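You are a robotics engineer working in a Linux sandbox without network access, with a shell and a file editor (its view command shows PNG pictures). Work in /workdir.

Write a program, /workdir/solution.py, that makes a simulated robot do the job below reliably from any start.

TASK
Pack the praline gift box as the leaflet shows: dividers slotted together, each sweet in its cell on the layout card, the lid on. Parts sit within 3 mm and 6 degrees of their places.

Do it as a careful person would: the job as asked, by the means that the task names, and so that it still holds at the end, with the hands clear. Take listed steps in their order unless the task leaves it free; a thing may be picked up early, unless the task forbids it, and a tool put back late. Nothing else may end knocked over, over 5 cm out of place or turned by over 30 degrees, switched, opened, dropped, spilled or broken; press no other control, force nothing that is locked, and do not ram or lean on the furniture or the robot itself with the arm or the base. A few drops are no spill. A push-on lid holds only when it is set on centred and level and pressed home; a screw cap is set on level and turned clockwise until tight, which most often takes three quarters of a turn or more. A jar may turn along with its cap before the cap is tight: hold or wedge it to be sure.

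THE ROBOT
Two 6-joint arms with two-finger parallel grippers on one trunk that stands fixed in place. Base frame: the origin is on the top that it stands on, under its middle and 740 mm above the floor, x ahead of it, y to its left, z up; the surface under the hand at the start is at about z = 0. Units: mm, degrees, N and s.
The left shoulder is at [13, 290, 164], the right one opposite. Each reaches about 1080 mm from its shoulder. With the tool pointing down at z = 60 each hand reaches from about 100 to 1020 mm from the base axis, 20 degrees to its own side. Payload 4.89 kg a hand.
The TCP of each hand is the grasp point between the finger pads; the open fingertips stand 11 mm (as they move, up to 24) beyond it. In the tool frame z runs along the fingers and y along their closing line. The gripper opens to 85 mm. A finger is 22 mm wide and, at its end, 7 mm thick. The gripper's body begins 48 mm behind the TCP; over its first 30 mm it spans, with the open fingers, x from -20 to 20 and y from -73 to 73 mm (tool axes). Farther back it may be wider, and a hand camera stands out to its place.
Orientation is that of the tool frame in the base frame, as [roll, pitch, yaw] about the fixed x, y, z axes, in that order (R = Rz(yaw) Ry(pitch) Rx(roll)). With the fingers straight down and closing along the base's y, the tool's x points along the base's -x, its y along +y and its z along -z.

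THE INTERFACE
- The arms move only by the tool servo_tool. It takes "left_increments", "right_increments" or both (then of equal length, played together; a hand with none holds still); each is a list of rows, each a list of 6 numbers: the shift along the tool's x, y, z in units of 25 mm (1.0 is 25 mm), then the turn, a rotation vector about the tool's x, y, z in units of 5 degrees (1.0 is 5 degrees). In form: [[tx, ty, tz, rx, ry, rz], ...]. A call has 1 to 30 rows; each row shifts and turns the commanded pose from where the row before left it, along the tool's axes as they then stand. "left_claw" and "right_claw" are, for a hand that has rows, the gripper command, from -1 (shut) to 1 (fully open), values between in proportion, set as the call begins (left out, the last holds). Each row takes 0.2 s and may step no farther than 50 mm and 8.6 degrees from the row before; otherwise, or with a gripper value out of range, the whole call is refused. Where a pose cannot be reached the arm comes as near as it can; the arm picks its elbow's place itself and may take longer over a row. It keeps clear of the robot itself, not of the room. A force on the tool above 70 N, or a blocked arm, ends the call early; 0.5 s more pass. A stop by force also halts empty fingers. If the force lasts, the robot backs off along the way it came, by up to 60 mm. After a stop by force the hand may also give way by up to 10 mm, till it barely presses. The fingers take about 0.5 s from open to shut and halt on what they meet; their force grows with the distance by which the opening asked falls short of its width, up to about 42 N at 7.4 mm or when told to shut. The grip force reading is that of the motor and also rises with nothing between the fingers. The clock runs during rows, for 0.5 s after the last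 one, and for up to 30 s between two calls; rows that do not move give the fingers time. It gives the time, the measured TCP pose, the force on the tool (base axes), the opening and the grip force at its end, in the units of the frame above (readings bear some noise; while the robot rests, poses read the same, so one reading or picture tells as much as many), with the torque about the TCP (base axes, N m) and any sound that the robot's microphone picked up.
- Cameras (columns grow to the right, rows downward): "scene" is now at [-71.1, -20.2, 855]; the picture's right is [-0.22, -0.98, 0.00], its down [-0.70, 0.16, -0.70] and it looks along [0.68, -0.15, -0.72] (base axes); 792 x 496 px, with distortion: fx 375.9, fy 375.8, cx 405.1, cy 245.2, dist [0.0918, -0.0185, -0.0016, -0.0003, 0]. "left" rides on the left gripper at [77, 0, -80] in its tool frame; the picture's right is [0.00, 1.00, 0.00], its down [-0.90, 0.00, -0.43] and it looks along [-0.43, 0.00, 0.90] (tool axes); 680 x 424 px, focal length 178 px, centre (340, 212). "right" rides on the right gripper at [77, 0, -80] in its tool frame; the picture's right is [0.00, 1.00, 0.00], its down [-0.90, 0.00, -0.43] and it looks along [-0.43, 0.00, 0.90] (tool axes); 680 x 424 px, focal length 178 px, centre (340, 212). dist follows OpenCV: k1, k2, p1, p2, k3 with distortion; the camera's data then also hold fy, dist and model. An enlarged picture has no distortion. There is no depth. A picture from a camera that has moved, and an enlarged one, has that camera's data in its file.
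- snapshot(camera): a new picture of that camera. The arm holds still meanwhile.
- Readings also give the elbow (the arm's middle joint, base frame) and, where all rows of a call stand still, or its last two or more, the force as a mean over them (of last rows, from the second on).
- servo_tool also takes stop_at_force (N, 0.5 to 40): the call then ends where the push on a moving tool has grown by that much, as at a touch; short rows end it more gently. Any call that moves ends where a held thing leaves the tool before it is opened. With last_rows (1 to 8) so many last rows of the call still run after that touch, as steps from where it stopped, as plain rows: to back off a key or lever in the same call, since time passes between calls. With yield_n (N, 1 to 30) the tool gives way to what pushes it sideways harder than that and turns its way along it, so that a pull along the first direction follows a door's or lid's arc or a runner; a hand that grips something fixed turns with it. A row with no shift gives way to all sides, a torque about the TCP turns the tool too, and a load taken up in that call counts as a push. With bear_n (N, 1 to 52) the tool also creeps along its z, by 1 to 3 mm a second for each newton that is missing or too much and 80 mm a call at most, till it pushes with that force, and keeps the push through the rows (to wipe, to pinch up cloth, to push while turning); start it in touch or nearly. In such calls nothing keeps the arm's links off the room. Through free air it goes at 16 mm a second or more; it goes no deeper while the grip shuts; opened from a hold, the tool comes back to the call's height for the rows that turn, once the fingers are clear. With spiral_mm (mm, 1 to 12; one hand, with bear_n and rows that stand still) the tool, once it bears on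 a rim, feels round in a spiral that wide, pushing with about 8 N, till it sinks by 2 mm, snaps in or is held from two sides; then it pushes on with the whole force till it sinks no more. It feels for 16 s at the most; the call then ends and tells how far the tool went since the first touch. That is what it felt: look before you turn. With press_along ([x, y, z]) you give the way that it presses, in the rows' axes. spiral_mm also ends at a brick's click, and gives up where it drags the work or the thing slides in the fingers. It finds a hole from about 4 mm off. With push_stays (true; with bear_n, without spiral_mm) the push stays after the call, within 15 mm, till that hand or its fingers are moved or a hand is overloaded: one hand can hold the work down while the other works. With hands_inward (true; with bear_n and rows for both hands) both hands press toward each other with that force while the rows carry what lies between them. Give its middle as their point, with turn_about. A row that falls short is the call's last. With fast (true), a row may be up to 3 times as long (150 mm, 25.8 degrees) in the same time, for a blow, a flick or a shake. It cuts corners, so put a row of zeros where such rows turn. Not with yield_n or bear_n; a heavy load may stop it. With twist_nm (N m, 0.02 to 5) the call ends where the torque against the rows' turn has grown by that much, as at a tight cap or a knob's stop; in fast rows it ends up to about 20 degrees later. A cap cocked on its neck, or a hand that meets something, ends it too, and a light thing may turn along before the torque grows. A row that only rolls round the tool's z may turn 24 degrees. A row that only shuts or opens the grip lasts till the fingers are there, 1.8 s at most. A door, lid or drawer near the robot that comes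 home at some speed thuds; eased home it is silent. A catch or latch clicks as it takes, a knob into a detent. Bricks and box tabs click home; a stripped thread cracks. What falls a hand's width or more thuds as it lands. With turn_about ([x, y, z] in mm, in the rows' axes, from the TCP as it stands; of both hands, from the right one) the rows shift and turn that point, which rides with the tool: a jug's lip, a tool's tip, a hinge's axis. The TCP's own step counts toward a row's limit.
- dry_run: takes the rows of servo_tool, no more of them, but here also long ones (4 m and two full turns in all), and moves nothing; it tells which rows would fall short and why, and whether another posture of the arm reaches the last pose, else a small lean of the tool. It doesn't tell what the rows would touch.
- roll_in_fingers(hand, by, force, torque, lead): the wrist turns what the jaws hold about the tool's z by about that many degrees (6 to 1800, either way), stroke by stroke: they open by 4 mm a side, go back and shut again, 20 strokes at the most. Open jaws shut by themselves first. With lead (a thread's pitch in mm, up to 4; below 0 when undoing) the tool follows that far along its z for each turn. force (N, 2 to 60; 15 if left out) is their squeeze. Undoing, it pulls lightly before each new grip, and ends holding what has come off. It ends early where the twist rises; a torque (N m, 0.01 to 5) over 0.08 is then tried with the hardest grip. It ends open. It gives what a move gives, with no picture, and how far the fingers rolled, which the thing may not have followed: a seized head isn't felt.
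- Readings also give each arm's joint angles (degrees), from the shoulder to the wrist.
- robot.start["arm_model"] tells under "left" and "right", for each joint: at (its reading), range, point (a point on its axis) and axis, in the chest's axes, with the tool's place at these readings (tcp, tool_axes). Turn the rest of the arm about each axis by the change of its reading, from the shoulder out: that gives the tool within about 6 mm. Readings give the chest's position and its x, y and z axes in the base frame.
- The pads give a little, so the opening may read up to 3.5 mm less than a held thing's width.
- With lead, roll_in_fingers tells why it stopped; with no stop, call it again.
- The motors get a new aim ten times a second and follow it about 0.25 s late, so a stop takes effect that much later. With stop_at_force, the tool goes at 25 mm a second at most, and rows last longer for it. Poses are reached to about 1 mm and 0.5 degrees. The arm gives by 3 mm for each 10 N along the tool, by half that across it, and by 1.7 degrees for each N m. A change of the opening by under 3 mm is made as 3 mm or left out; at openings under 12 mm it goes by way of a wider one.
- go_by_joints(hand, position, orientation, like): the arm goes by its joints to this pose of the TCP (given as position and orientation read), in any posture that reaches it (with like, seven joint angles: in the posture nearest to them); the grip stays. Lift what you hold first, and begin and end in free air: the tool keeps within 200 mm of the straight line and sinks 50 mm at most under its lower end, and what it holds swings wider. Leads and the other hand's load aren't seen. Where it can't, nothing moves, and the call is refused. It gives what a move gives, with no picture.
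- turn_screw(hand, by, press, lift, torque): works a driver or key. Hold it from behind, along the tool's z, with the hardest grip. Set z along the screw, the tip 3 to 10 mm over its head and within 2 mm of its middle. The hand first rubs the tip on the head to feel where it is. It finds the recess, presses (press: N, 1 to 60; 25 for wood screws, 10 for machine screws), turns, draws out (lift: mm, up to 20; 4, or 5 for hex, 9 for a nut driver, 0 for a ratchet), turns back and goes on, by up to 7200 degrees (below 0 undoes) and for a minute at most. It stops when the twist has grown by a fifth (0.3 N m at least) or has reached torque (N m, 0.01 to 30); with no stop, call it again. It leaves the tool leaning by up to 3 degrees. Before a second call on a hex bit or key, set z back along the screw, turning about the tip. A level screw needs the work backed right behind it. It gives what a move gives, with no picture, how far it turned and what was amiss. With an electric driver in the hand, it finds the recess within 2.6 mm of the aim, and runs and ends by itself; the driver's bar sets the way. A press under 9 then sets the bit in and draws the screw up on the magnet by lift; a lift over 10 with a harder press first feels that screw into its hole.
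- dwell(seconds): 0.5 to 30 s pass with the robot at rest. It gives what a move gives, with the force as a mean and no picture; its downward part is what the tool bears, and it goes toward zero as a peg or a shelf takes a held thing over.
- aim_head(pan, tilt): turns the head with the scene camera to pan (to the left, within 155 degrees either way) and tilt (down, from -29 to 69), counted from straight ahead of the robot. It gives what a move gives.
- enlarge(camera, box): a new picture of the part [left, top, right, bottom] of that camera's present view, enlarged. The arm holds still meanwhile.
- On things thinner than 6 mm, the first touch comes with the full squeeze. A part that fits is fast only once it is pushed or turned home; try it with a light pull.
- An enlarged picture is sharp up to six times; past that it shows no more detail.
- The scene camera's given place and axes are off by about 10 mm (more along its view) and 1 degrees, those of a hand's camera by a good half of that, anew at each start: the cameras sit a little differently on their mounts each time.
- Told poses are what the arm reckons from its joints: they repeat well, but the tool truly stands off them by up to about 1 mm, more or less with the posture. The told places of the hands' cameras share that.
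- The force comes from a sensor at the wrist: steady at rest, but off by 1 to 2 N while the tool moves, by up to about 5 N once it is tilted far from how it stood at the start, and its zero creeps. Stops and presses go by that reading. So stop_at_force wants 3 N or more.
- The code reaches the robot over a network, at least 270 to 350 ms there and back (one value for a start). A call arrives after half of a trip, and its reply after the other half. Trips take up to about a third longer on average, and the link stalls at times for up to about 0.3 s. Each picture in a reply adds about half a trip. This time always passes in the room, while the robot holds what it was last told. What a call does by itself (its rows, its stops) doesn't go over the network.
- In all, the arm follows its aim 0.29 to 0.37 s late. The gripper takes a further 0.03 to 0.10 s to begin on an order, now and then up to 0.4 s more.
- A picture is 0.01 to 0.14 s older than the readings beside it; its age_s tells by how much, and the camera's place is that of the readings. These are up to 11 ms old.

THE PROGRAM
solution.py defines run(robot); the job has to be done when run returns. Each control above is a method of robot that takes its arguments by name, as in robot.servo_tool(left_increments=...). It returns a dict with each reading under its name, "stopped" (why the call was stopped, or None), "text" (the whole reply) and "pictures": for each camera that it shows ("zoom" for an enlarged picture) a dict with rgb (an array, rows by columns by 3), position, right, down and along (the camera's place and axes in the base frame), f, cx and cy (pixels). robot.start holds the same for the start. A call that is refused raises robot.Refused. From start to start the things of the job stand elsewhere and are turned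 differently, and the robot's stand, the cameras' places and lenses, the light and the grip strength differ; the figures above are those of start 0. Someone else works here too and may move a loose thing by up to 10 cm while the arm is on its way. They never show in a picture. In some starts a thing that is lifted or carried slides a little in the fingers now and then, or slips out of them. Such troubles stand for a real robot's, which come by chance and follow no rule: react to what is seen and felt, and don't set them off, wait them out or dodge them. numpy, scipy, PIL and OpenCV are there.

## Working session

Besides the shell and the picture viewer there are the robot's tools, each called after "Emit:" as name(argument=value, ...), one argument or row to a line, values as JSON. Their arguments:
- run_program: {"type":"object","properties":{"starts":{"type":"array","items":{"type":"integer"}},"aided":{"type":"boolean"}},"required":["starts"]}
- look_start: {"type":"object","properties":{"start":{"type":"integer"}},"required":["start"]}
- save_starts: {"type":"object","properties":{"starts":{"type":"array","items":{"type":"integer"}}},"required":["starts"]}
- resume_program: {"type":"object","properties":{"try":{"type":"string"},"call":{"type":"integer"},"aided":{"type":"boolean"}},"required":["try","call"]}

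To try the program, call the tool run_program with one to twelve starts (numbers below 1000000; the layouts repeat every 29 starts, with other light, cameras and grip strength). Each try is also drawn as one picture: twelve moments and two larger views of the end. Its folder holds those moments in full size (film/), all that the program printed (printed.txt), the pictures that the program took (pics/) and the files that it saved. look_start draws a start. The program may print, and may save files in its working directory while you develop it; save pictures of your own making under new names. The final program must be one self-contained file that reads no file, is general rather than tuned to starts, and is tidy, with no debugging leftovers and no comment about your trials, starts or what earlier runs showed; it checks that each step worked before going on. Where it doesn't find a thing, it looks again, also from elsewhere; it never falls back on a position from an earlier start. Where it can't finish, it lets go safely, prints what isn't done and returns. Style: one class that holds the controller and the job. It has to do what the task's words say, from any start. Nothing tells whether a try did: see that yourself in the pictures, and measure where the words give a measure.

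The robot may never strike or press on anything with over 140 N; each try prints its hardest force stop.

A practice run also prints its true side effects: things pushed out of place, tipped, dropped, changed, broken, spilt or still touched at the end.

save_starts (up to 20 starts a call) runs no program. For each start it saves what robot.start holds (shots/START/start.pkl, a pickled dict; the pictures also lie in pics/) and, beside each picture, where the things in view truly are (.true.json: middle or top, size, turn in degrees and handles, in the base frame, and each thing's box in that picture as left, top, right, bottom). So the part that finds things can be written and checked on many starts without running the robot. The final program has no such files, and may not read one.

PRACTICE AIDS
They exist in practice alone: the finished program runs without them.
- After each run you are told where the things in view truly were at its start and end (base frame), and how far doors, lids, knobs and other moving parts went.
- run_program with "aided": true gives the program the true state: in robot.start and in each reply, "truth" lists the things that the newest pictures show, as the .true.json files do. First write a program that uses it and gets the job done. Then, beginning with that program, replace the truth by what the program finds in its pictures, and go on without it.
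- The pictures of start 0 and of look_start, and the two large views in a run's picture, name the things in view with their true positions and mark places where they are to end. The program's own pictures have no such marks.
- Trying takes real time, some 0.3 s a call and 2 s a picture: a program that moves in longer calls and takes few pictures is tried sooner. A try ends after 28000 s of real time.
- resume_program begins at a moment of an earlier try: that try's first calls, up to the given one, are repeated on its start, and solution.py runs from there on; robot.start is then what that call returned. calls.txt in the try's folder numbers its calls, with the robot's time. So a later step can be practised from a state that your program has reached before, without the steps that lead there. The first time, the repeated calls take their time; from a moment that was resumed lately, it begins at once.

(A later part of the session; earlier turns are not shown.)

```bash
cd /workdir && cat src/b_vision.py src/b_fallen.py
```

```text
# ---------------------------------------------------------------- shapes

UNKNOWN = (np.nan,) * 3     # the colour of a part that only hides others


def solid(points, colour):
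    """A convex part: its face planes, and its edges with the two faces that meet there."""
    hull = ConvexHull(points)
    planes, face = np.unique(hull.equations.round(5), axis=0, return_inverse=True)
    edges, sides = [], []
    for i, (corners, neighbours) in enumerate(zip(hull.simplices, hull.neighbors)):
        for k, j in enumerate(neighbours):
            if i < j and planes[face[i], :3] @ planes[face[j], :3] < 0.9999:
                edges.append(hull.points[np.delete(corners, k)])
                sides.append((face[i], face[j]))
    middle = hull.points.mean(0)
    return Bag(points=hull.points, planes=planes, edges=np.array(edges), sides=np.array(sides), colour=colour,
               middle=middle, radius=norm(hull.points - middle, axis=1).max())


def block(xs, ys, zs, colour):
    return solid(list(product(xs, ys, zs)), colour)


def slab(length, width, top, colour, bottom=0):
    return block((-length / 2, length / 2), (-width / 2, width / 2), (bottom, top), colour)


def lathe(profile, colour, sides=24):
    """A part that is turned round z from (radius, height) pairs."""
    angles = np.arange(sides) * 2 * np.pi / sides
    return solid([(r * np.cos(a), r * np.sin(a), z) for r, z in profile for a in angles], colour)


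def moved(pose, parts):
    return [solid(apply(pose, part.points), part.colour) for part in parts]


def cast(eye, rays, bodies, ground):
    """Depth, normal and colour of what each ray meets among the bodies, which are (parts, pose) pairs."""
    depth, squares = np.full(len(rays), np.inf), dot(rays, rays)
    normal, colour = np.tile(UP, (len(rays), 1)), np.tile(np.array(ground, float), (len(rays), 1))
    for parts, pose in bodies:
        origin, directions = apply(inv(pose), eye), rays @ pose[:3, :3]
        for part in parts:
            middle = part.middle - origin
            close = np.flatnonzero(middle @ middle - (directions @ middle) ** 2 / squares < part.radius ** 2)
            rate = directions[close] @ part.planes[:, :3].T
            rate[abs(rate) < 1e-9] = 1e-9
            crossing = -(part.planes[:, :3] @ origin + part.planes[:, 3]) / rate
            entry = np.where(rate < 0, crossing, -np.inf)
            near = entry.max(1)
            hit = (near > 0) & (near < depth[close]) & (near < np.where(rate > 0, crossing, np.inf).min(1))
            depth[close[hit]], colour[close[hit]] = near[hit], part.colour
            normal[close[hit]] = part.planes[entry[hit].argmax(1), :3] @ pose[:3, :3].T
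    return Bag(depth=depth, normal=normal, colour=colour, lit=colour * lighting(normal[:, 2:]))


def lighting(upwardness):
    return 0.62 + 0.38 * upwardness


def skin(parts, ground, margin, count=6000):
    """Points and colours that a thing and the ground round it show from above."""
    corners = np.vstack([part.points for part in parts])
    spots = np.random.default_rng(0).uniform(corners.min(0) - margin, corners.max(0) + margin, (count, 3))
    eye = 1e5 * UP
    rays = spots * [1, 1, 0] - eye
    met = cast(eye, rays, [(parts, np.eye(4))], ground)
    return eye + rays * np.minimum(met.depth, 1)[:, None], met.lit


# ---------------------------------------------------------------- pictures

EXPOSURE = 1.45     # brings the models' colours up to a picture whose bright parts are 1


def tones(rgb):
    """Brightness and two colour ratios; edges are measured in these."""
    r, g, b = np.moveaxis(np.asarray(rgb, np.float32), -1, 0)
    grey = (r + g + b) / 3
    return np.stack([grey, 0.6 * (r - g) / (grey + 0.06), 0.6 * ((r + g) / 2 - b) / (grey + 0.06)], -1)


def shades(rgb):
    """Logarithmic brightness and colour, whose differences don't change with exposure or colour cast."""
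    r, g, b = np.moveaxis(np.log(np.asarray(rgb, np.float32) + 0.07), -1, 0)
    return np.stack([(r + g + b) / 3, 1.5 * (r - g), 1.3 * ((r + g) / 2 - b)], -1)


def view_of(picture, mount=np.eye(4)):
    axes = Rotation.from_matrix(np.c_[picture['right'], picture['down'], picture['along']])
    told = frame(picture['position'], axes.as_matrix())
    rgb = cv2.GaussianBlur(picture['rgb'].astype(np.float32), (0, 0), 0.7)
    return Bag(told=told, pose=told @ mount, fingers=[], size=np.array(rgb.shape[1::-1]),
               tones=tones(rgb / np.percentile(rgb.mean(-1), 85)), shades=shades(rgb / 255),
               focal=np.array([picture['f'], picture.get('fy', picture['f'])]),
               centre=np.array([picture['cx'], picture['cy']]) - 0.5, distortion=picture.get('dist'))


def project(view, points, pose=None):
    local = apply(inv(view.pose if pose is None else pose), points)
    x, y = np.moveaxis(local[..., :2] / np.maximum(local[..., 2:], 1e-3), -1, 0)
    if view.distortion is not None:
        k1, k2, p1, p2, k3 = view.distortion
        r = np.minimum(x * x + y * y, 3)
        gain = 1 + r * (k1 + r * (k2 + r * k3))
        x, y = x * gain + 2 * p1 * x * y + p2 * (r + 2 * x * x), y * gain + 2 * p2 * x * y + p1 * (r + 2 * y * y)
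    return np.stack([x, y], -1) * view.focal + view.centre


def inside(view, pixels):
    return ((pixels > 2) & (pixels < view.size - 3)).all(-1)


def sample(image, pixels):
    """The image's values at a two-dimensional array of pixels."""
    return cv2.remap(image, pixels.astype(np.float32), None, cv2.INTER_LINEAR, borderMode=cv2.BORDER_REPLICATE)


# ---------------------------------------------------------------- finding a thing by its colours

def marks_of(parts, ground, margin, count=140):
    """Points of every colour that a thing and the ground round it show from above; rare colours get a fair share."""
    points, colours = skin(parts, ground, margin)
    _, hues, areas = np.unique(unit(colours).round(3), axis=0, return_inverse=True, return_counts=True)
    shares = (count * areas ** 0.4 / (areas ** 0.4).sum()).astype(int)
    return np.vstack([points[hues.ravel() == hue][:share] for hue, share in enumerate(shares)])


def expected_shades(thing, pose, eye, bodies):
    """What the eye should see of the bodies at the thing's marks, blurred by the step of the search."""
    jitter = np.array(list(product((-0.7, 0, 0.7), (-0.7, 0, 0.7), (0,)))) * thing.step
    rays = apply(pose, thing.marks + jitter[:, None]).reshape(-1, 3) - eye
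    return shades(cast(eye, rays, bodies, thing.ground).lit).reshape(len(jitter), -1, 3).mean(0)


def blurred_shades(view, thing, point):
    pixels_per_step = thing.step * view.focal[0] / norm(point - view.pose[:3, 3])
    return cv2.GaussianBlur(view.shades, (0, 0), 0.5 * pixels_per_step)


def scan(view, thing, centre, reach, yaws):
    """How well the thing's look from above agrees with the view, for each yaw and each place of a grid."""
    step, image = thing.step, blurred_shades(view, thing, centre)
    half, border = int(np.ceil(reach / step)), int(norm(thing.marks[:, :2], axis=1).max() / step) + 1
    axis = np.arange(-half - border, half + border + 1) * step
    grid = centre + np.stack(np.meshgrid(axis, axis, 0, indexing='ij'), -1)[:, :, 0]
    heights, backdrop, layers = np.round(thing.marks[:, 2] / step) * step, np.median(image, axis=(0, 1)), {}
    for height in set(heights):
        pixels = project(view, grid + height * UP)
        layer = (sample(image, pixels) - backdrop) * inside(view, pixels)[..., None]
        layers[height] = np.stack([*np.moveaxis(layer, -1, 0), dot(layer, layer)])
    expected = expected_shades(thing, np.eye(4), 1e5 * UP, [(thing.looks, np.eye(4))])
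    span, scores = 2 * half + 1, []
    expected -= expected.mean(0)
    for yaw in yaws:
        cells = np.round(apply(flat(0, 0, 0, yaw), thing.marks)[:, :2] / step).astype(int) + border
        sums, agreed = np.zeros((4, span, span), np.float32), np.zeros((3, span, span), np.float32)
        for (i, j), height, shade in zip(cells, heights, expected):
            seen = layers[height][:, i:i + span, j:j + span]
            sums += seen
            agreed += seen[:3] * shade[:, None, None]
        spread = sums[3] - (sums[:3] ** 2).sum(0) / len(cells)
        scores.append(2 * agreed.sum(0) / (spread + (expected ** 2).sum()))
    return np.array(scores), grid[border:-border, border:-border]


def in_sight(view, points, others):
    eye = view.pose[:3, 3]
    return (cast(eye, points - eye, [*others, *view.fingers], UNKNOWN).depth > 1) & inside(view, project(view, points))


def compare(view, thing, pose, others=()):
    """The pose near the given one at which the thing looks most like the view, and that likeness, up to 1."""
    eye, shown = view.pose[:3, 3], in_sight(view, apply(pose, thing.marks) + 8 * UP, others)
    if shown.mean() < 0.3:
        return Bag(pose=pose, likeness=0)
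    image = blurred_shades(view, thing, pose[:3, 3])
    for size in (1, 0.5, 0.25):
        without = expected_shades(thing, pose, eye, others)[shown]
        expected = expected_shades(thing, pose, eye, [(thing.looks, pose), *others])[shown] - without
        shifts = np.linspace(-2, 2, 5) * size * thing.step
        yaws = np.degrees(shifts / thing.radius) if thing.period > 1 else [0]
        poses = [pose @ flat(x, y, 0, yaw) for x, y, yaw in product(shifts, shifts, yaws)]
        seen = sample(image, project(view, np.array([apply(near, thing.marks[shown]) for near in poses]))) - without
        seen, expected = seen - seen.mean(1, keepdims=True), expected - expected.mean(0)
        scores = 2 * (seen * expected).sum((1, 2)) / (seen ** 2 + expected ** 2 + 1e-4).sum((1, 2))
        pose = poses[scores.argmax()]
    return Bag(pose=pose, likeness=scores.max() * min(1, 0.2 + shown.mean()))


def search(view, thing, centre, reach, taken=(), others=(), count=8):
    """The thing's likeliest poses within reach of the centre, away from the points that other things take."""
    stride = np.degrees(2 * thing.step / thing.radius)
    yaws = np.linspace(0, thing.period, int(np.ceil(thing.period / stride)), endpoint=False)
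    scores, grid = scan(view, thing, centre, reach, yaws)
    if len(taken):
        scores[:, KDTree(taken[:, :2]).query(grid[..., :2])[0] < 10] = -1
    found = []
    while len(found) < 8 * count and sum(candidate.likeness > 0 for candidate in found) < count:
        k, i, j = np.unravel_index(scores.argmax(), scores.shape)
        found.append(compare(view, thing, flat(*grid[i, j], yaws[k]), others))
        alike = (abs(wrap(yaws - yaws[k], thing.period)) < 3 * stride) | (found[-1].likeness == 0)
        scores[alike[:, None, None] & (norm(grid - grid[i, j], axis=2) < 5 * thing.step)] = -1
    return sorted(found, key=lambda candidate: -candidate.likeness)


# ---------------------------------------------------------------- measuring a thing by its edges

def outline(view, parts, pose, others, ground, spacing=2.):
    """Points on the edges that a thing should show in the view, with the change of tone across each.

    That change is given twice, as what lies behind the edge may be lit or in shadow.
    """
    eye = view.pose[:3, 3]
    local_eye, points, directions = apply(inv(pose), eye), [], []
    for part in parts:
        facing = (part.planes[:, :3] @ local_eye + part.planes[:, 3] > 0)[part.sides]
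        normals = part.planes[part.sides, :3]
        crease = facing.all(1) & (dot(normals[:, 0], normals[:, 1]) < 0.75)
        for start, end in part.edges[(facing[:, 0] != facing[:, 1]) | crease]:
            count = int(np.clip(round(norm(end - start) / spacing), 3 if len(part.edges) <= 12 else 1, 40))
            points.append(start + (np.arange(count)[:, None] + 0.5) / count * (end - start))
            directions.append(np.tile(unit(end - start), (count, 1)))
    points, directions = np.vstack(points), np.vstack(directions) @ pose[:3, :3].T
    world = apply(pose, points)
    aside = 0.25 * unit(np.cross(world - eye, directions))
    bodies = [(parts, pose), *others, *view.fingers]
    a, b = (cast(eye, world + s * aside - eye, bodies, ground) for s in (1, -1))
    pixels = project(view, world)
    along = project(view, world + 0.1 * directions) - pixels
    normal = unit(along[:, ::-1] * [1, -1])
    across = dot(project(view, world + aside) - pixels, normal)
    behind = np.where(a.depth > b.depth, 1, 0)[:, None]
    contrast = np.stack([tones(EXPOSURE * a.lit * light ** behind) - tones(EXPOSURE * b.lit * light ** (1 - behind))
                         for light in (1, 0.5)], 2)
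    unhidden = (1 - np.maximum(a.depth, b.depth)) * norm(world - eye, axis=1) < 1
    strength = norm(contrast, axis=1, keepdims=True)
    keep = inside(view, pixels) & unhidden & (strength[:, 0, 0] > 0.08) & (norm(along, axis=1) > 0.1 * abs(across))
    return Bag(view=view, points=points[keep], pixels=pixels[keep], contrast=(contrast / strength.clip(0.1))[keep],
               normal=(normal * np.sign(across)[:, None])[keep], scale=abs(across[keep]) / 0.25)


def responses(edges, reach, steps):
    """Pixel offsets across each edge point, and how strongly the expected change of tone shows there."""
    offsets = np.linspace(-reach, reach, steps) * edges.scale[:, None]
    normal = edges.normal[:, None]
    pixels = edges.pixels[:, None] + offsets[..., None] * normal
    across = normal * np.maximum(0.8, offsets[:, 1] - offsets[:, 0])[:, None, None]
    along = normal[..., ::-1] * [1, -1] * np.minimum(0.5 * edges.scale, 2.5)[:, None, None]
    change = sum(s * sample(edges.view.tones, pixels + k * along + s * across) for k in (-1, 0, 1) for s in (1, -1))
    return offsets, (change / 3 @ edges.contrast).max(2) * inside(edges.view, pixels)


def match(edges, reach):
    """Notes for each edge point where the picture shows it, and how clearly."""
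    offsets, response = responses(edges, reach + 0.3, 41)
    middle = response[:, 1:-1]
    peaks = middle * ((middle >= response[:, :-2]) & (middle > response[:, 2:]))
    nearness = np.exp(-0.5 * (offsets[:, 1:-1] / edges.scale[:, None] / reach) ** 2)
    rows, best = np.arange(len(peaks)), (peaks * nearness).argmax(1)
    a, b, c = (response[rows, best + k] for k in range(3))
    fraction = np.clip((a - c) / np.minimum(2 * (a - 2 * b + c), -1e-6), -0.5, 0.5)
    shift = offsets[rows, best + 1] + fraction * (offsets[:, 1] - offsets[:, 0])
    edges.found = edges.pixels + shift[:, None] * edges.normal
    edges.weight = np.clip((peaks[rows, best] - 0.015) / 0.06, 0, 1)
    return edges


def misfit(edges, pose, camera=None):
    """By how many mm the thing's edges at this pose miss those that were matched."""
    return dot(project(edges.view, apply(pose, edges.points), camera) - edges.found, edges.normal) / edges.scale


def vote(edges, pose, moves, spans, grain=0.8):
    """The pose, within the spans of the given moves, at which most edge points meet an edge of the picture."""
    edges.found = edges.pixels
    slopes = np.stack([misfit(edges, pose @ twist(0.01 * move)) / 0.01 for move in moves], 1)
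    strides = grain / np.maximum(np.percentile(abs(slopes), 90, axis=0), 0.05)
    axes = [np.linspace(-span, span, 2 * int(np.ceil(span / stride)) + 1) for span, stride in zip(spans, strides)]
    grid = np.stack(np.meshgrid(*axes), -1).reshape(-1, len(axes)).astype(np.float32)
    reach = (abs(slopes) @ spans).max() + grain
    steps = 2 * int(2 * reach / grain) + 1
    support = cv2.dilate(np.tanh(responses(edges, reach, steps)[1] / 0.12).astype(np.float32), np.ones((1, 2)))
    score = np.zeros(len(grid), np.float32)
    for slope, row in zip((slopes * (steps - 1) / 2 / reach).astype(np.float32), support):
        score += row[(grid @ slope + (steps + 1) / 2).astype(np.int32).clip(0, steps - 1)]
    return pose @ twist(grid[score.argmax()] @ moves)


def solve(residuals, weights, count, scale, rounds=4):
    """Least squares in which residuals far beyond the scale count for little."""
    x = np.zeros(count)
    for _ in range(rounds):
        r = residuals(x)
        slopes = np.stack([(residuals(x + 0.01 * e) - r) / 0.01 for e in np.eye(count)], 1)
        w = weights / (1 + (r / scale) ** 2) ** 2
        x -= np.linalg.solve(slopes.T @ (slopes * w[:, None]) + 0.01 * np.eye(count), slopes.T @ (w * r) + 0.01 * x)
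    return x


def support_of(edges, pose, moves):
    """The share of the edges that the picture shows, of those across the thing or those along it, whichever is less."""
    error = misfit(edges, pose)
    shown = (edges.weight > 0.3) & (abs(error) < 0.3 + 0.7 / edges.scale)
    telling = [(misfit(edges, pose @ twist(move)) - error) ** 2 for move in moves if move[:2].any()]
    return min(shown @ weights / (weights.sum() + 1) for weights in telling)


def adjust(outlines, pose, moves, scale):
    """The pose, reached by the given moves, that brings the edges closest to where they were matched."""
    weights = np.concatenate([edges.weight for edges in outlines])
    steps = solve(lambda x: np.concatenate([misfit(edges, pose @ twist(x @ moves)) for edges in outlines]),
                  weights, len(moves), scale)
    return pose @ twist(steps @ moves)


def fit(views, parts, pose, moves, spans, others, ground):
    """Fits a thing's edges to the views by the given moves, after a vote over the spans of the first ones."""
    if spans:
        edges = outline(views[0], parts, pose, others, ground, 3.)
        if len(edges.points) > 8:
            pose = vote(edges, pose, moves[:len(spans)], np.array(spans, float))
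    for reach in (1.2, 0.8, 0.5):
        outlines = [outline(view, parts, pose, others, ground) for view in views]
        if min(len(edges.points) for edges in outlines) < 8:
            return Bag(pose=pose, support=0, outlines=[])
        pose = adjust([match(edges, reach) for edges in outlines], pose, moves, reach)
    return Bag(pose=pose, support=np.mean([support_of(edges, pose, moves) for edges in outlines]), outlines=outlines)


def triangulate(views, parts, pose, moves, spans, others, ground):
    """Fits a thing that may stand at any height and slant: to each view by itself, and then to all."""
    singles = [fit([view], parts, pose, moves[:5], spans, others, ground) for view in views]
    outlines = [edges for single in singles for edges in single.outlines]
    if len(outlines) < len(views):
        return Bag(pose=pose, support=0)
    for scale in (20, 2):
        pose = adjust(outlines, pose, moves, scale)
    return fit(views, parts, pose, moves, None, others, ground)


def search_rim(view, box, centre, reach, others):
    """The box's likeliest poses, found by its bright rim, which shows whatever lies in the box or shades it."""
    pitch, found = 1.5, []
    half = np.round(box.rim[:2] / pitch).astype(int)
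    axis = np.arange(-reach - box.radius, reach + box.radius, pitch)
    grid = np.stack(np.meshgrid(axis, axis, 0, indexing='ij'), -1)[:, :, 0]
    for yaw in range(0, 180, 2):
        plane, score = flat(*centre, yaw), 0
        light = sample(view.shades, project(view, apply(plane, grid + box.rim[2] * UP)))[..., 0]
        for k in (0, 1):
            ridge = light - np.maximum(np.roll(light, 2, k), np.roll(light, -2, k))
            sides = uniform_filter1d(ridge.clip(0, 0.08), 2 * half[1 - k], 1 - k).clip(0) ** 0.5
            score = score + np.roll(sides, half[k], k) + np.roll(sides, -half[k], k)
        found.append(Bag(score=score.max(), pose=plane @ frame(grid.reshape(-1, 3)[score.argmax()])))
    fits = [fit([view], box.parts, candidate.pose, np.array([X, Y, Z, YAW]), (3, 3, 8, 3), others, box.ground)
            for candidate in sorted(found, key=lambda candidate: -candidate.score)[:4]]
    found = [Bag(pose=flat(*each.pose[:2, 3], centre[2], yaw_of(each.pose)), likeness=each.support) for each in fits]
    return sorted(found, key=lambda candidate: -candidate.likeness)


# ---------------------------------------------------------------- finding a thing that lies anyhow

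QUARTER_TURNS = Rotation.create_group('O').as_matrix()
SHADE_SPREAD = np.array([0.4, 0.12, 0.12], np.float32)


def relief(bodies, centre, table, reach=420, pitch=1.5):
    """A function that tells how high the table and the bodies stand at and right beside given points."""
    axis, eye = np.arange(-reach, reach, pitch), centre + 1e6 * UP
    rays = np.stack(np.meshgrid(axis, axis, -1e6, indexing='ij'), -1).reshape(-1, 3)
    heights = np.maximum(eye[2] - 1e6 * cast(eye, rays, bodies, MARBLE).depth, table).reshape(len(axis), -1)
    heights = cv2.dilate(heights, np.ones((2, 2)))

    def height(points):
        cells = np.ceil((points[..., :2] - centre[:2] + reach) / pitch).astype(int).clip(0, len(axis) - 1)
        return heights[cells[..., 0], cells[..., 1]]

    return height


def surface(parts, count=2500):
    """Evenly spread patches of a thing's outside, in random order, with their points, normals, areas and shades."""
    corners = np.vstack([part.points for part in parts])
    low, size = corners.min(0), np.ptp(corners, axis=0)
    cells = np.ceil(size / np.sqrt(2 * size @ np.roll(size, 1) / count))
    grid = low + (np.array(list(np.ndindex(*cells.astype(int)))) + 0.5) * size / cells
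    patches = []
    for k, side in product(range(3), (-1, 1)):
        eye = 1e5 * side * np.eye(3)[k]
        rays = grid[grid[:, k] == grid[0, k]] - eye
        met = cast(eye, rays, [(parts, np.eye(4))], UNKNOWN)
        area = abs(met.normal[:, k]) * np.delete(size / cells, k).prod()
        patches.append(np.c_[eye + rays * met.depth.clip(0, 2)[:, None], met.normal, area, shades(0.9 * met.colour)][met.depth < 2])
    patches = np.random.default_rng(0).permutation(np.vstack(patches)).astype(np.float32)
    return Bag(points=patches[:, :3], normals=patches[:, 3:6], areas=patches[:, 6], shades=patches[:, 7:], middle=low + size / 2)


def mismatch(difference):
    difference = difference / SHADE_SPREAD
    return np.log1p(dot(difference, difference))


def evidence(view, others):
    """For each pixel its shade, how badly the other things explain that, and how far off they lie."""
    seen = cv2.resize(view.shades, view.size // 2, interpolation=cv2.INTER_AREA)
    pixels = 2 * np.stack(np.meshgrid(*map(np.arange, view.size // 2)), -1).reshape(-1, 2) + 0.5
    rays = np.c_[(pixels - view.centre) / view.focal, np.ones(len(pixels))] @ view.pose[:3, :3].T
    met = cast(view.pose[:3, 3], rays, [*others, *view.fingers], MARBLE)
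    difference = seen - shades(met.lit).reshape(seen.shape)
    tint = np.nanmedian(difference, axis=(0, 1))
    difference = np.nan_to_num(difference - tint)
    difference[..., 0] = np.maximum(difference[..., 0], 0.5 * difference[..., 0])       # shadows count for less
    return np.dstack([seen - tint, mismatch(difference), met.depth.clip(0, 1e4).reshape(seen.shape[:2])]).astype(np.float32)


def gain(views, patches, poses, count):
    """How much better the views are explained with the thing at each pose than without it, judged by so many patches."""
    points, normals = np.c_[patches.points, np.ones(len(patches.points), np.float32)][:count].T, patches.normals[:count].T
    total = 0
    for view in views:
        local = (inv(view.pose) @ poses)[:, :3].astype(np.float32)
        x, y, z = np.moveaxis(local @ points, 1, 0)
        nx, ny, nz = np.moveaxis(local[..., :3] @ normals, 1, 0)
        facing = (-(x * nx + y * ny + z * nz) / np.sqrt(x * x + y * y + z * z)).clip(0)
        pixels = np.stack([x / z, y / z], -1) * view.focal + view.centre
        seen = sample(view.evidence[..., :4], pixels / 2 - 0.25)
        shown = inside(view, pixels) & (z < sample(view.evidence[..., 4], pixels / 2 - 0.25) + 1.5)
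        total += (np.tanh(seen[..., 3] - mismatch(seen[..., :3] - patches.shades[:count])) * facing * shown) @ patches.areas[:count]
    return total / len(views) / (patches.areas[:count].sum() / 4)


def sunk(patches, poses, height, count):
    """How far each of so many patches lies under the relief, at each pose."""
    points = patches.points[:count] @ poses[:, :3, :3].transpose(0, 2, 1) + poses[:, None, :3, 3]
    return height(points) - points[..., 2]


def about(point, shifts, rotations):
    """Poses that turn round the point and then shift."""
    poses = np.tile(np.eye(4), (len(rotations), 1, 1))
    poses[:, :3, :3], poses[:, :3, 3] = rotations, point + shifts - rotations @ point
    return poses


def search_anyhow(views, thing, centre, reach, others, height, random):
    """The pose, at any slant, at which the thing explains most of what the others leave unexplained in the views."""
    patches = thing.patches
    for view in views:
        view.evidence = evidence(view, others)
    spread = patches.points.std(0)
    levers = np.sqrt(spread @ spread - spread ** 2)
    count = 20000
    poses = about(patches.middle, np.r_[centre[:2], 0] - patches.middle + random.uniform(-reach, reach, (count, 3)) * [1, 1, 0],
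                  Rotation.from_euler('xyz', random.uniform(-180, 180, (count, 3)) * [1, (spread[2] / spread[0]) ** 0.7, 1], degrees=True).as_matrix())
    poses[:, 2, 3] += np.percentile(sunk(patches, poses, height, 60), 90, axis=1)
    scores = gain(views, patches, poses, 60)
    for keep, step, used, flip in ((60, 4, 150, 0), (20, 2.5, 300, 0), (2, 1.5, 400, 1), (16, 1, 900, 0), (4, 0.5, 9999, 0)):
        poses = poses[np.argsort(-scores)[:keep]]
        if flip:
            poses = (poses[:, None] @ about(patches.middle, 0, QUARTER_TURNS)).reshape(-1, 4, 4)
        for _ in range(6):
            steps = random.normal(size=(24, 6)) * step * random.uniform(0.2, 1, (24, 1))
            steps[0] = 0
            trials = poses[:, None] @ about(patches.middle, steps[:, :3] * (spread / spread.mean()) ** 0.3, Rotation.from_rotvec(steps[:, 3:] / levers).as_matrix())
            trials = trials.reshape(-1, 4, 4)
            scores = gain(views, patches, trials, used) - (sunk(patches, trials, height, used) - (0.5 if thing.soft else 7)).clip(0, 1).mean(1)
            trials, scores = trials.reshape(-1, 24, 4, 4), scores.reshape(-1, 24)
            poses, scores = trials[np.arange(len(poses)), scores.argmax(1)], scores.max(1)
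    order = np.argsort(-scores)
    return [Bag(pose=poses[k], likeness=scores[k]) for k in order]
```

```bash
cd /workdir && sed -n 1,330p src/d_job.py
```

```text
# ---------------------------------------------------------------- the job

ROW_UNITS = np.array([25, 25, 25, 5, 5, 5])
ROOM = 25               # what the arm should keep from everything
LEAST_ROOM = 6          # and what it must
ABOVE_ALL = 300         # a height that clears the leaflet and the card wherever they stand
LOOKOUT = 400
SWEET_SQUEEZE = 4.2     # how far under a sweet's width the fingers are asked to shut
FIRM_PUSH = 13
TRIES = 8
UNCALIBRATED = (16, 16, 12, 3)      # how far off in x, y, z and yaw the box may seem before calibration


class Trouble(Exception):
    """A step that didn't work."""


class Packer:
    """Finds the parts, packs them in the leaflet's order and checks each step."""

    def __init__(self, robot):
        self.robot, self.state = robot, robot.start
        self.hand = self.aim = self.held = None
        self.mount = np.eye(4)      # from the camera's told pose to its true one
        self.bias = np.eye(4)       # from the tool's pose as it reads to the pose that goes with the camera's
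        self.table = 0
        self.idle_arm = np.zeros((0, 3))
        self.random = np.random.default_rng(0)
        self.mat, self.board, self.rack = the_mat(), the_board(), the_rack()
        self.box, self.lid = the_box(), the_lid()
        self.leaflet, self.card, self.bar, self.pralines = the_leaflet(), the_card(), the_bar(), the_pralines()
        self.dividers = [divider(True, flat(0, y, FLOOR)) for y in GUIDES]
        self.dividers += [divider(False, flat(x, SHORT_MIDDLE, FLOOR, 90)) for x in CROSSINGS]
        self.bar.place = flat(0, BAR_ROW, FLOOR)
        self.to_pack = [*self.dividers, *self.pralines, self.bar, self.lid]
        self.packed = []

    # ------------------------------------------------------------ what is known

    def known(self, *but):
        things = [self.mat, self.board, self.rack, self.box, self.leaflet, self.card, *self.to_pack]
        return [thing for thing in things if thing.pose is not None and thing not in but]

    def boxed(self, thing):
        return (abs(apply(inv(self.box.pose), thing.pose[:3, 3])[:2]) < 60).all()

    def contents(self, thing):
        """What lies in the thing, which is nothing unless it is the box."""
        loose = [other for other in self.known(self.held, self.lid) if other in self.to_pack]
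        return [other for other in loose if thing is self.box and self.boxed(other)]

    def bodies(self, *but):
        return [(thing.looks, self.pose() @ thing.in_hand if thing is self.held else thing.pose)
                for thing in self.known(*but)]

    def points(self, things):
        return np.vstack([np.zeros((0, 3))] + [apply(thing.pose, thing.body) for thing in things])

    def obstacles(self, *but):
        """Points on the other arm, and on the things that stand high enough to meet this one."""
        tall = [thing for thing in self.known(self.held, *but) if thing.height > 40]
        return np.vstack([self.points(tall), self.idle_arm])

    def goal(self, thing):
        """The thing's place in the box, the way round that takes the least turning."""
        place = self.box.pose @ thing.place
        turned = yaw_of(thing.pose) - yaw_of(place)
        return place @ flat(0, 0, 0, turned - (wrap(turned, thing.symmetry) if thing.symmetry else 0))

    # ------------------------------------------------------------ moving

    def use(self, hand):
        self.hand = hand
        self.aim = self.pose()

    def reading(self, name):
        return self.state[f'{self.hand}_{name}']

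    def pose(self):
        rotation = Rotation.from_euler('xyz', self.reading('orientation'), degrees=True)
        return frame(self.reading('position'), rotation.as_matrix()) @ self.bias

    def follow(self, poses, gap=None, **options):
        """Leads the tool through the poses, and tells why it stopped short if it did."""
        rows = [(offset(a, b) / ROW_UNITS).tolist() for a, b in zip([self.aim, *poses], poses)]
        if gap is not None:
            options[f'{self.hand}_claw'] = float(np.clip(2 * gap / FULL_GAP - 1, -1, 1))
        for first in range(0, len(rows), 30):
            batch = rows[first:first + 30]
            self.state = self.robot.servo_tool(**{f'{self.hand}_increments': batch}, **options)
            reached = poses[first + len(batch) - 1]
            error = offset(reached, self.pose())
            if self.state['stopped'] or abs(error).max() > 6:
                self.aim = self.pose()
                return self.state['stopped'] or 'the arm fell short'
            self.aim = reached @ twist(0.4 * error)
        return None

    def move(self, poses, **options):
        stopped = self.follow(poses, **options)
        if stopped:
            raise Trouble(stopped)

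    def go(self, goal, pace=40, **options):
        self.move(sweep(self.hand, self.aim, goal, pace), **options)

    def rise(self, height, pace=20):
        self.go(raised(self.aim, height), pace)

    def lower(self, depth, pace, force=5):
        """Goes straight down by the depth, or until the tool touches; tells how far it came."""
        start = self.pose()[2, 3]
        self.follow(sweep(self.hand, self.aim, raised(self.aim, -depth), pace), stop_at_force=force)
        return start - self.pose()[2, 3]

    def grip(self, gap):
        self.follow([self.aim] * 3, gap)

    def settle(self, goal, tolerance):
        """Brings the tool to the goal more closely than one move does, by coming back to it until it is there."""
        self.go(goal, 15)
        for attempt in range(40):
            if (abs(offset(goal, self.pose())) < np.array(tolerance) * (1 + attempt / 40)).all():
                return
            aside = raised(goal, 6) @ twist(self.random.uniform(-1, 1, 6) * [4, 4, 1, 1.5, 1.5, 1.5])
            self.move([aside, aside, goal])

    def fingertips(self, pose):
        return apply(pose, [(x, 0, FINGERTIP) for x in (-PAD_HALF_WIDTH, PAD_HALF_WIDTH)])[:, 2].min()

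    def underside(self, pose):
        """The height of the lowest point of the fingers and of what they hold."""
        lowest = apply(pose @ self.held.in_hand, self.held.body)[:, 2].min() if self.held else np.inf
        return min(lowest, self.fingertips(pose))

    def headroom(self, poses):
        """The height that the fingers and what they hold need, to pass over everything along the poses."""
        if self.leaflet.pose is None or self.card.pose is None:
            return ABOVE_ALL
        width = 15 + max(self.reading('finger_gap') / 2 + 20, self.held.radius + 10 if self.held else 0)
        tips = np.array(poses)[:, :2] @ [0, 0, FINGERTIP, 1]
        points = self.points(self.known(self.held))
        return points[KDTree(tips).query(points[:, :2])[0] < width, 2].max(initial=20) + 14

    def way_to(self, goal):
        """The lowest way to the goal on which the arm stays clear, and the room that it leaves."""
        obstacles, best = self.obstacles(), None
        wanted = min(ROOM, *clearance(self.hand, [self.aim, goal], obstacles)) - 3
        least = self.headroom([self.aim, *sweep(self.hand, self.aim, goal, 15)])
        for extra in (0, 40, 90, 150, 240):
            ends = [raised(pose, max(0, least + extra - self.underside(pose))) for pose in (self.aim, goal)]
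            stops = [self.aim, *ends, goal]
            poses = [pose for start, end in zip(stops, stops[1:]) if abs(offset(start, end)).max() > 0.01
                     for pose in sweep(self.hand, start, end, 25 if self.held else 45)] or [goal]
            way = Bag(poses=poses, room=clearance(self.hand, poses, obstacles).min())
            if best is None or way.room > best.room:
                best = way
            if way.room >= wanted:
                break
        return best

    def travel(self, goal, gap=None):
        way = self.way_to(goal)
        if way.room < 0:
            raise Trouble('the arm has no clear way')
        self.move(way.poses, gap=gap)

    # ------------------------------------------------------------ looking

    def picture(self, points, margin):
        """A picture from the hand camera, enlarged to the points and a margin round them."""
        whole = view_of(self.robot.start['pictures'][self.hand])
        corners = points + margin * np.array(list(product((-1, 1), (-1, 1), (0,))))[:, None]
        pixels = project(whole, corners, self.pose() @ CAMERA @ self.mount)
        low, high = pixels.min((0, 1)).clip(0, whole.size), pixels.max((0, 1)).clip(0, whole.size)
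        half = np.maximum(high - low, whole.size / 6) / 2
        middle = ((low + high) / 2).clip(half, whole.size - half)
        box = np.r_[middle - half, middle + half].astype(int).tolist()
        return self.robot.enlarge(camera=self.hand, box=box)['pictures']['zoom']

    def look(self, points, margin=10):
        """A view of the points; from here on the tool's pose is counted from where the camera was."""
        view = view_of(self.picture(points, margin), self.mount)
        change = inv(self.pose()) @ view.told @ inv(CAMERA)
        self.bias, self.aim = self.bias @ change, self.aim @ change
        view.fingers = [(gripper(self.reading('finger_gap')), self.pose())]
        return view

    def stand_over(self, point, distance, yaw=None, tilt=0, gap=None):
        """Brings the camera to this distance from the point, as near to the given yaw and tilt as is clear."""
        yaw = yaw_of(self.aim) if yaw is None else yaw
        eye = (CAMERA @ self.mount)[:3, 3]
        options = np.array(list(product(range(-180, 180, 15), range(-50, 51, 10), (1, 0.85))))
        poses = np.array([flat(*point, yaw + spin) @ POINT_DOWN @ frame(rotation=turn([0, lean, 0]))
                          @ frame(-eye - share * distance * UP) for spin, lean, share in options])
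        room = clearance(self.hand, poses, self.obstacles())
        costs = abs(options - [0, tilt, 1]) @ [0.2, 1.5, 100] + 5 * (ROOM - room).clip(0)
        for k in np.argsort(costs)[:200]:
            if room[k] > LEAST_ROOM and self.underside(poses[k]) >= self.headroom([poses[k]]):
                way = self.way_to(poses[k])
                if way.room > 0:
                    return self.move(way.poses, gap=gap)
        raise Trouble('there is no clear place to look from')

    # ------------------------------------------------------------ finding and measuring

    def candidates(self, view, thing, centre, reach, count):
        centre = np.r_[centre[:2], self.table + thing.foot]
        if thing is self.box:
            return search_rim(view, thing, centre, reach, self.bodies(thing, *self.contents(thing)))
        rivals = self.known(thing, self.mat, self.board, self.rack, self.box) if thing in self.to_pack else ()
        return search(view, thing, centre, reach, self.points(rivals), self.bodies(thing), count)

    def recognise(self, view, thing, centre):
        """Notes the thing's pose if the view shows it close to the centre; the box keeps its way round."""
        found = self.candidates(view, thing, centre, 4 * thing.step, 3)[0]
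        if found.likeness > thing.sure:
            turned = yaw_of(thing.pose) - yaw_of(found.pose) if thing is self.box and thing.pose is not None else 0
            self.shift(thing, found.pose @ flat(0, 0, 0, 180 * round(turned / 180)))
        return found.likeness > thing.sure

    def spot(self, view, thing, centre, reach):
        """Searches the view for the thing, and checks the likeliest places in enlarged pictures."""
        return any(self.recognise(self.look(apply(found.pose, thing.body), 20), thing, found.pose[:3, 3])
                   for found in self.candidates(view, thing, centre, reach, 8)[:3] if found.likeness > thing.sure - 0.2)

    def find(self, things, centre, reach, distance):
        """Searches for the things round the centre, from one standpoint after another."""
        missing = list(things)
        facing = yaw_of(self.box.pose if self.box.pose is not None else self.mat.pose) - 90
        for x, y, spin in ((0, 0, 0), (0, 0, 180), (0, 1, 0), (0, -1, 0), (0, 1, 180), (0, -1, 180),
                           (1, 0, 90), (-1, 0, -90), (0, 2.5, 30), (0, -2.5, -30)):
            point = apply(flat(*centre[:2], 0, facing), np.array([x, y, 0]) * min(reach, 200))
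            try:
                self.stand_over(point, distance, facing + spin, gap=None if self.held else FULL_GAP)
            except Trouble:
                continue
            view = self.look(point[None], reach + 30)
            missing = [thing for thing in missing if not self.spot(view, thing, point, reach)]
            if not missing:
                return
        raise Trouble('could not find the ' + ', the '.join(thing.name for thing in missing))

    def measure(self, thing, views, spans=(9, 9, 4)):
        """Fits the thing's pose to the views, and tells whether they bear it out.

        One view tells its place; two tell its height as well, and the slant of all but a sweet.
        """
        moves = [X, Y] + [YAW] * (thing.period > 1)
        spans = spans and spans[:len(moves)]
        if len(views) > 1:
            moves += [Z] if thing.soft else [PITCH, Z, ROLL]
        method = triangulate if len(views) > 1 else fit
        yaws = (0, 90) if thing is self.lid and len(views) > 1 else (0,)
        result = max((method(views, thing.parts, thing.pose @ flat(0, 0, 0, yaw), np.array(moves), spans,
                             self.bodies(thing), thing.ground) for yaw in yaws), key=lambda result: result.support)
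        borne_out = result.support > (0.45 if spans else 0.3)
        if borne_out:
            self.shift(thing, result.pose)
        return borne_out

    def shift(self, thing, pose):
        """Notes a thing's new pose; what is in the box goes along with it."""
        for content in self.contents(thing):
            content.pose = pose @ inv(thing.pose) @ content.pose
        thing.pose = pose

    def inspect(self, thing, spin=0):
        """Views of the thing: one from straight above, or one from either side of it."""
        views = []
        yaw = yaw_of(self.aim) + wrap(yaw_of(thing.pose) - yaw_of(self.aim), thing.period)
        for aside in thing.standpoints:
            self.stand_over(apply(flat(*thing.pose[:3, 3], yaw), (0, aside, thing.height / 2)),
                            160 + 0.7 * thing.radius, yaw + spin, gap=None if self.held else 50)
            views.append(self.look(self.points([self.box if self.boxed(thing) else thing]), 20))
        return views

    def locate(self, thing):
        """Measures the thing, and searches for it if it is no longer where it was."""
        for attempt in range(4):
            views = self.inspect(thing, 60 * attempt)
            if thing in self.contents(self.box) and not self.measure(self.box, views[:1], (3, 3, 2)):
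                self.locate(self.box)
                continue
            seen = attempt or self.boxed(thing) or any(self.recognise(view, thing, thing.pose[:3, 3]) for view in views)
            if seen and self.measure(thing, views):
                return views
            self.find([thing], thing.pose[:3, 3], 130, 300)
        raise Trouble(f'could not measure the {thing.name}')

    def face(self, thing, views, yaws, spans=None):
        """Turns a thing's pose by that one of the yaws at which the views show its key parts."""
        supports = np.zeros(len(yaws))
        for (k, yaw), view in product(enumerate(yaws), views):
            pose = thing.pose @ flat(0, 0, 0, yaw)
            if spans:
                pose = fit([view], thing.parts, pose, np.array([X, Y, Z, YAW]), spans, (), thing.ground).pose
            supports[k] += fit([view], thing.key, pose, np.array([X, Y]), None, [(thing.parts, pose)], GOLD).support
        thing.pose = thing.pose @ flat(0, 0, 0, yaws[supports.argmax()])
        return supports

    def find_mat(self):
        """Searches all cameras' pictures for the mat, with the hands high up at one lookout after another."""
        for hand in SIDES:
            self.use(hand)
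            self.rise(max(LOOKOUT - self.underside(self.aim), 0), 45)
        for x, y in ((520, 330), (420, 520), (560, 140), (300, 300)):
            found = []
            for hand, side in SIDES.items():
                self.use(hand)
                self.travel(hold(x, -side * y, LOOKOUT, 180), FULL_GAP)
            for camera in (*SIDES, 'scene'):
                view = view_of(self.robot.snapshot(camera=camera)['pictures'][camera])
                found += search(view, self.mat, np.array([550., 0, 0]), 700)
            best = max(found, key=lambda candidate: candidate.likeness)
            if best.likeness > self.mat.sure:
                self.mat.pose = best.pose
                return
        raise Trouble('could not find the mat')

    def choose_hand(self):
        """The hand on the mat's side does the job, and the other waits out of its way."""
        worker, idle = sorted(SIDES, key=lambda hand: norm(shoulder(hand) - self.mat.pose[:3, 3]))
        self.use(idle)
        self.travel(hold(420, -560 * SIDES[idle], LOOKOUT, 180))
        self.idle_arm = upper_arm(idle, self.pose())
        self.use(worker)
```

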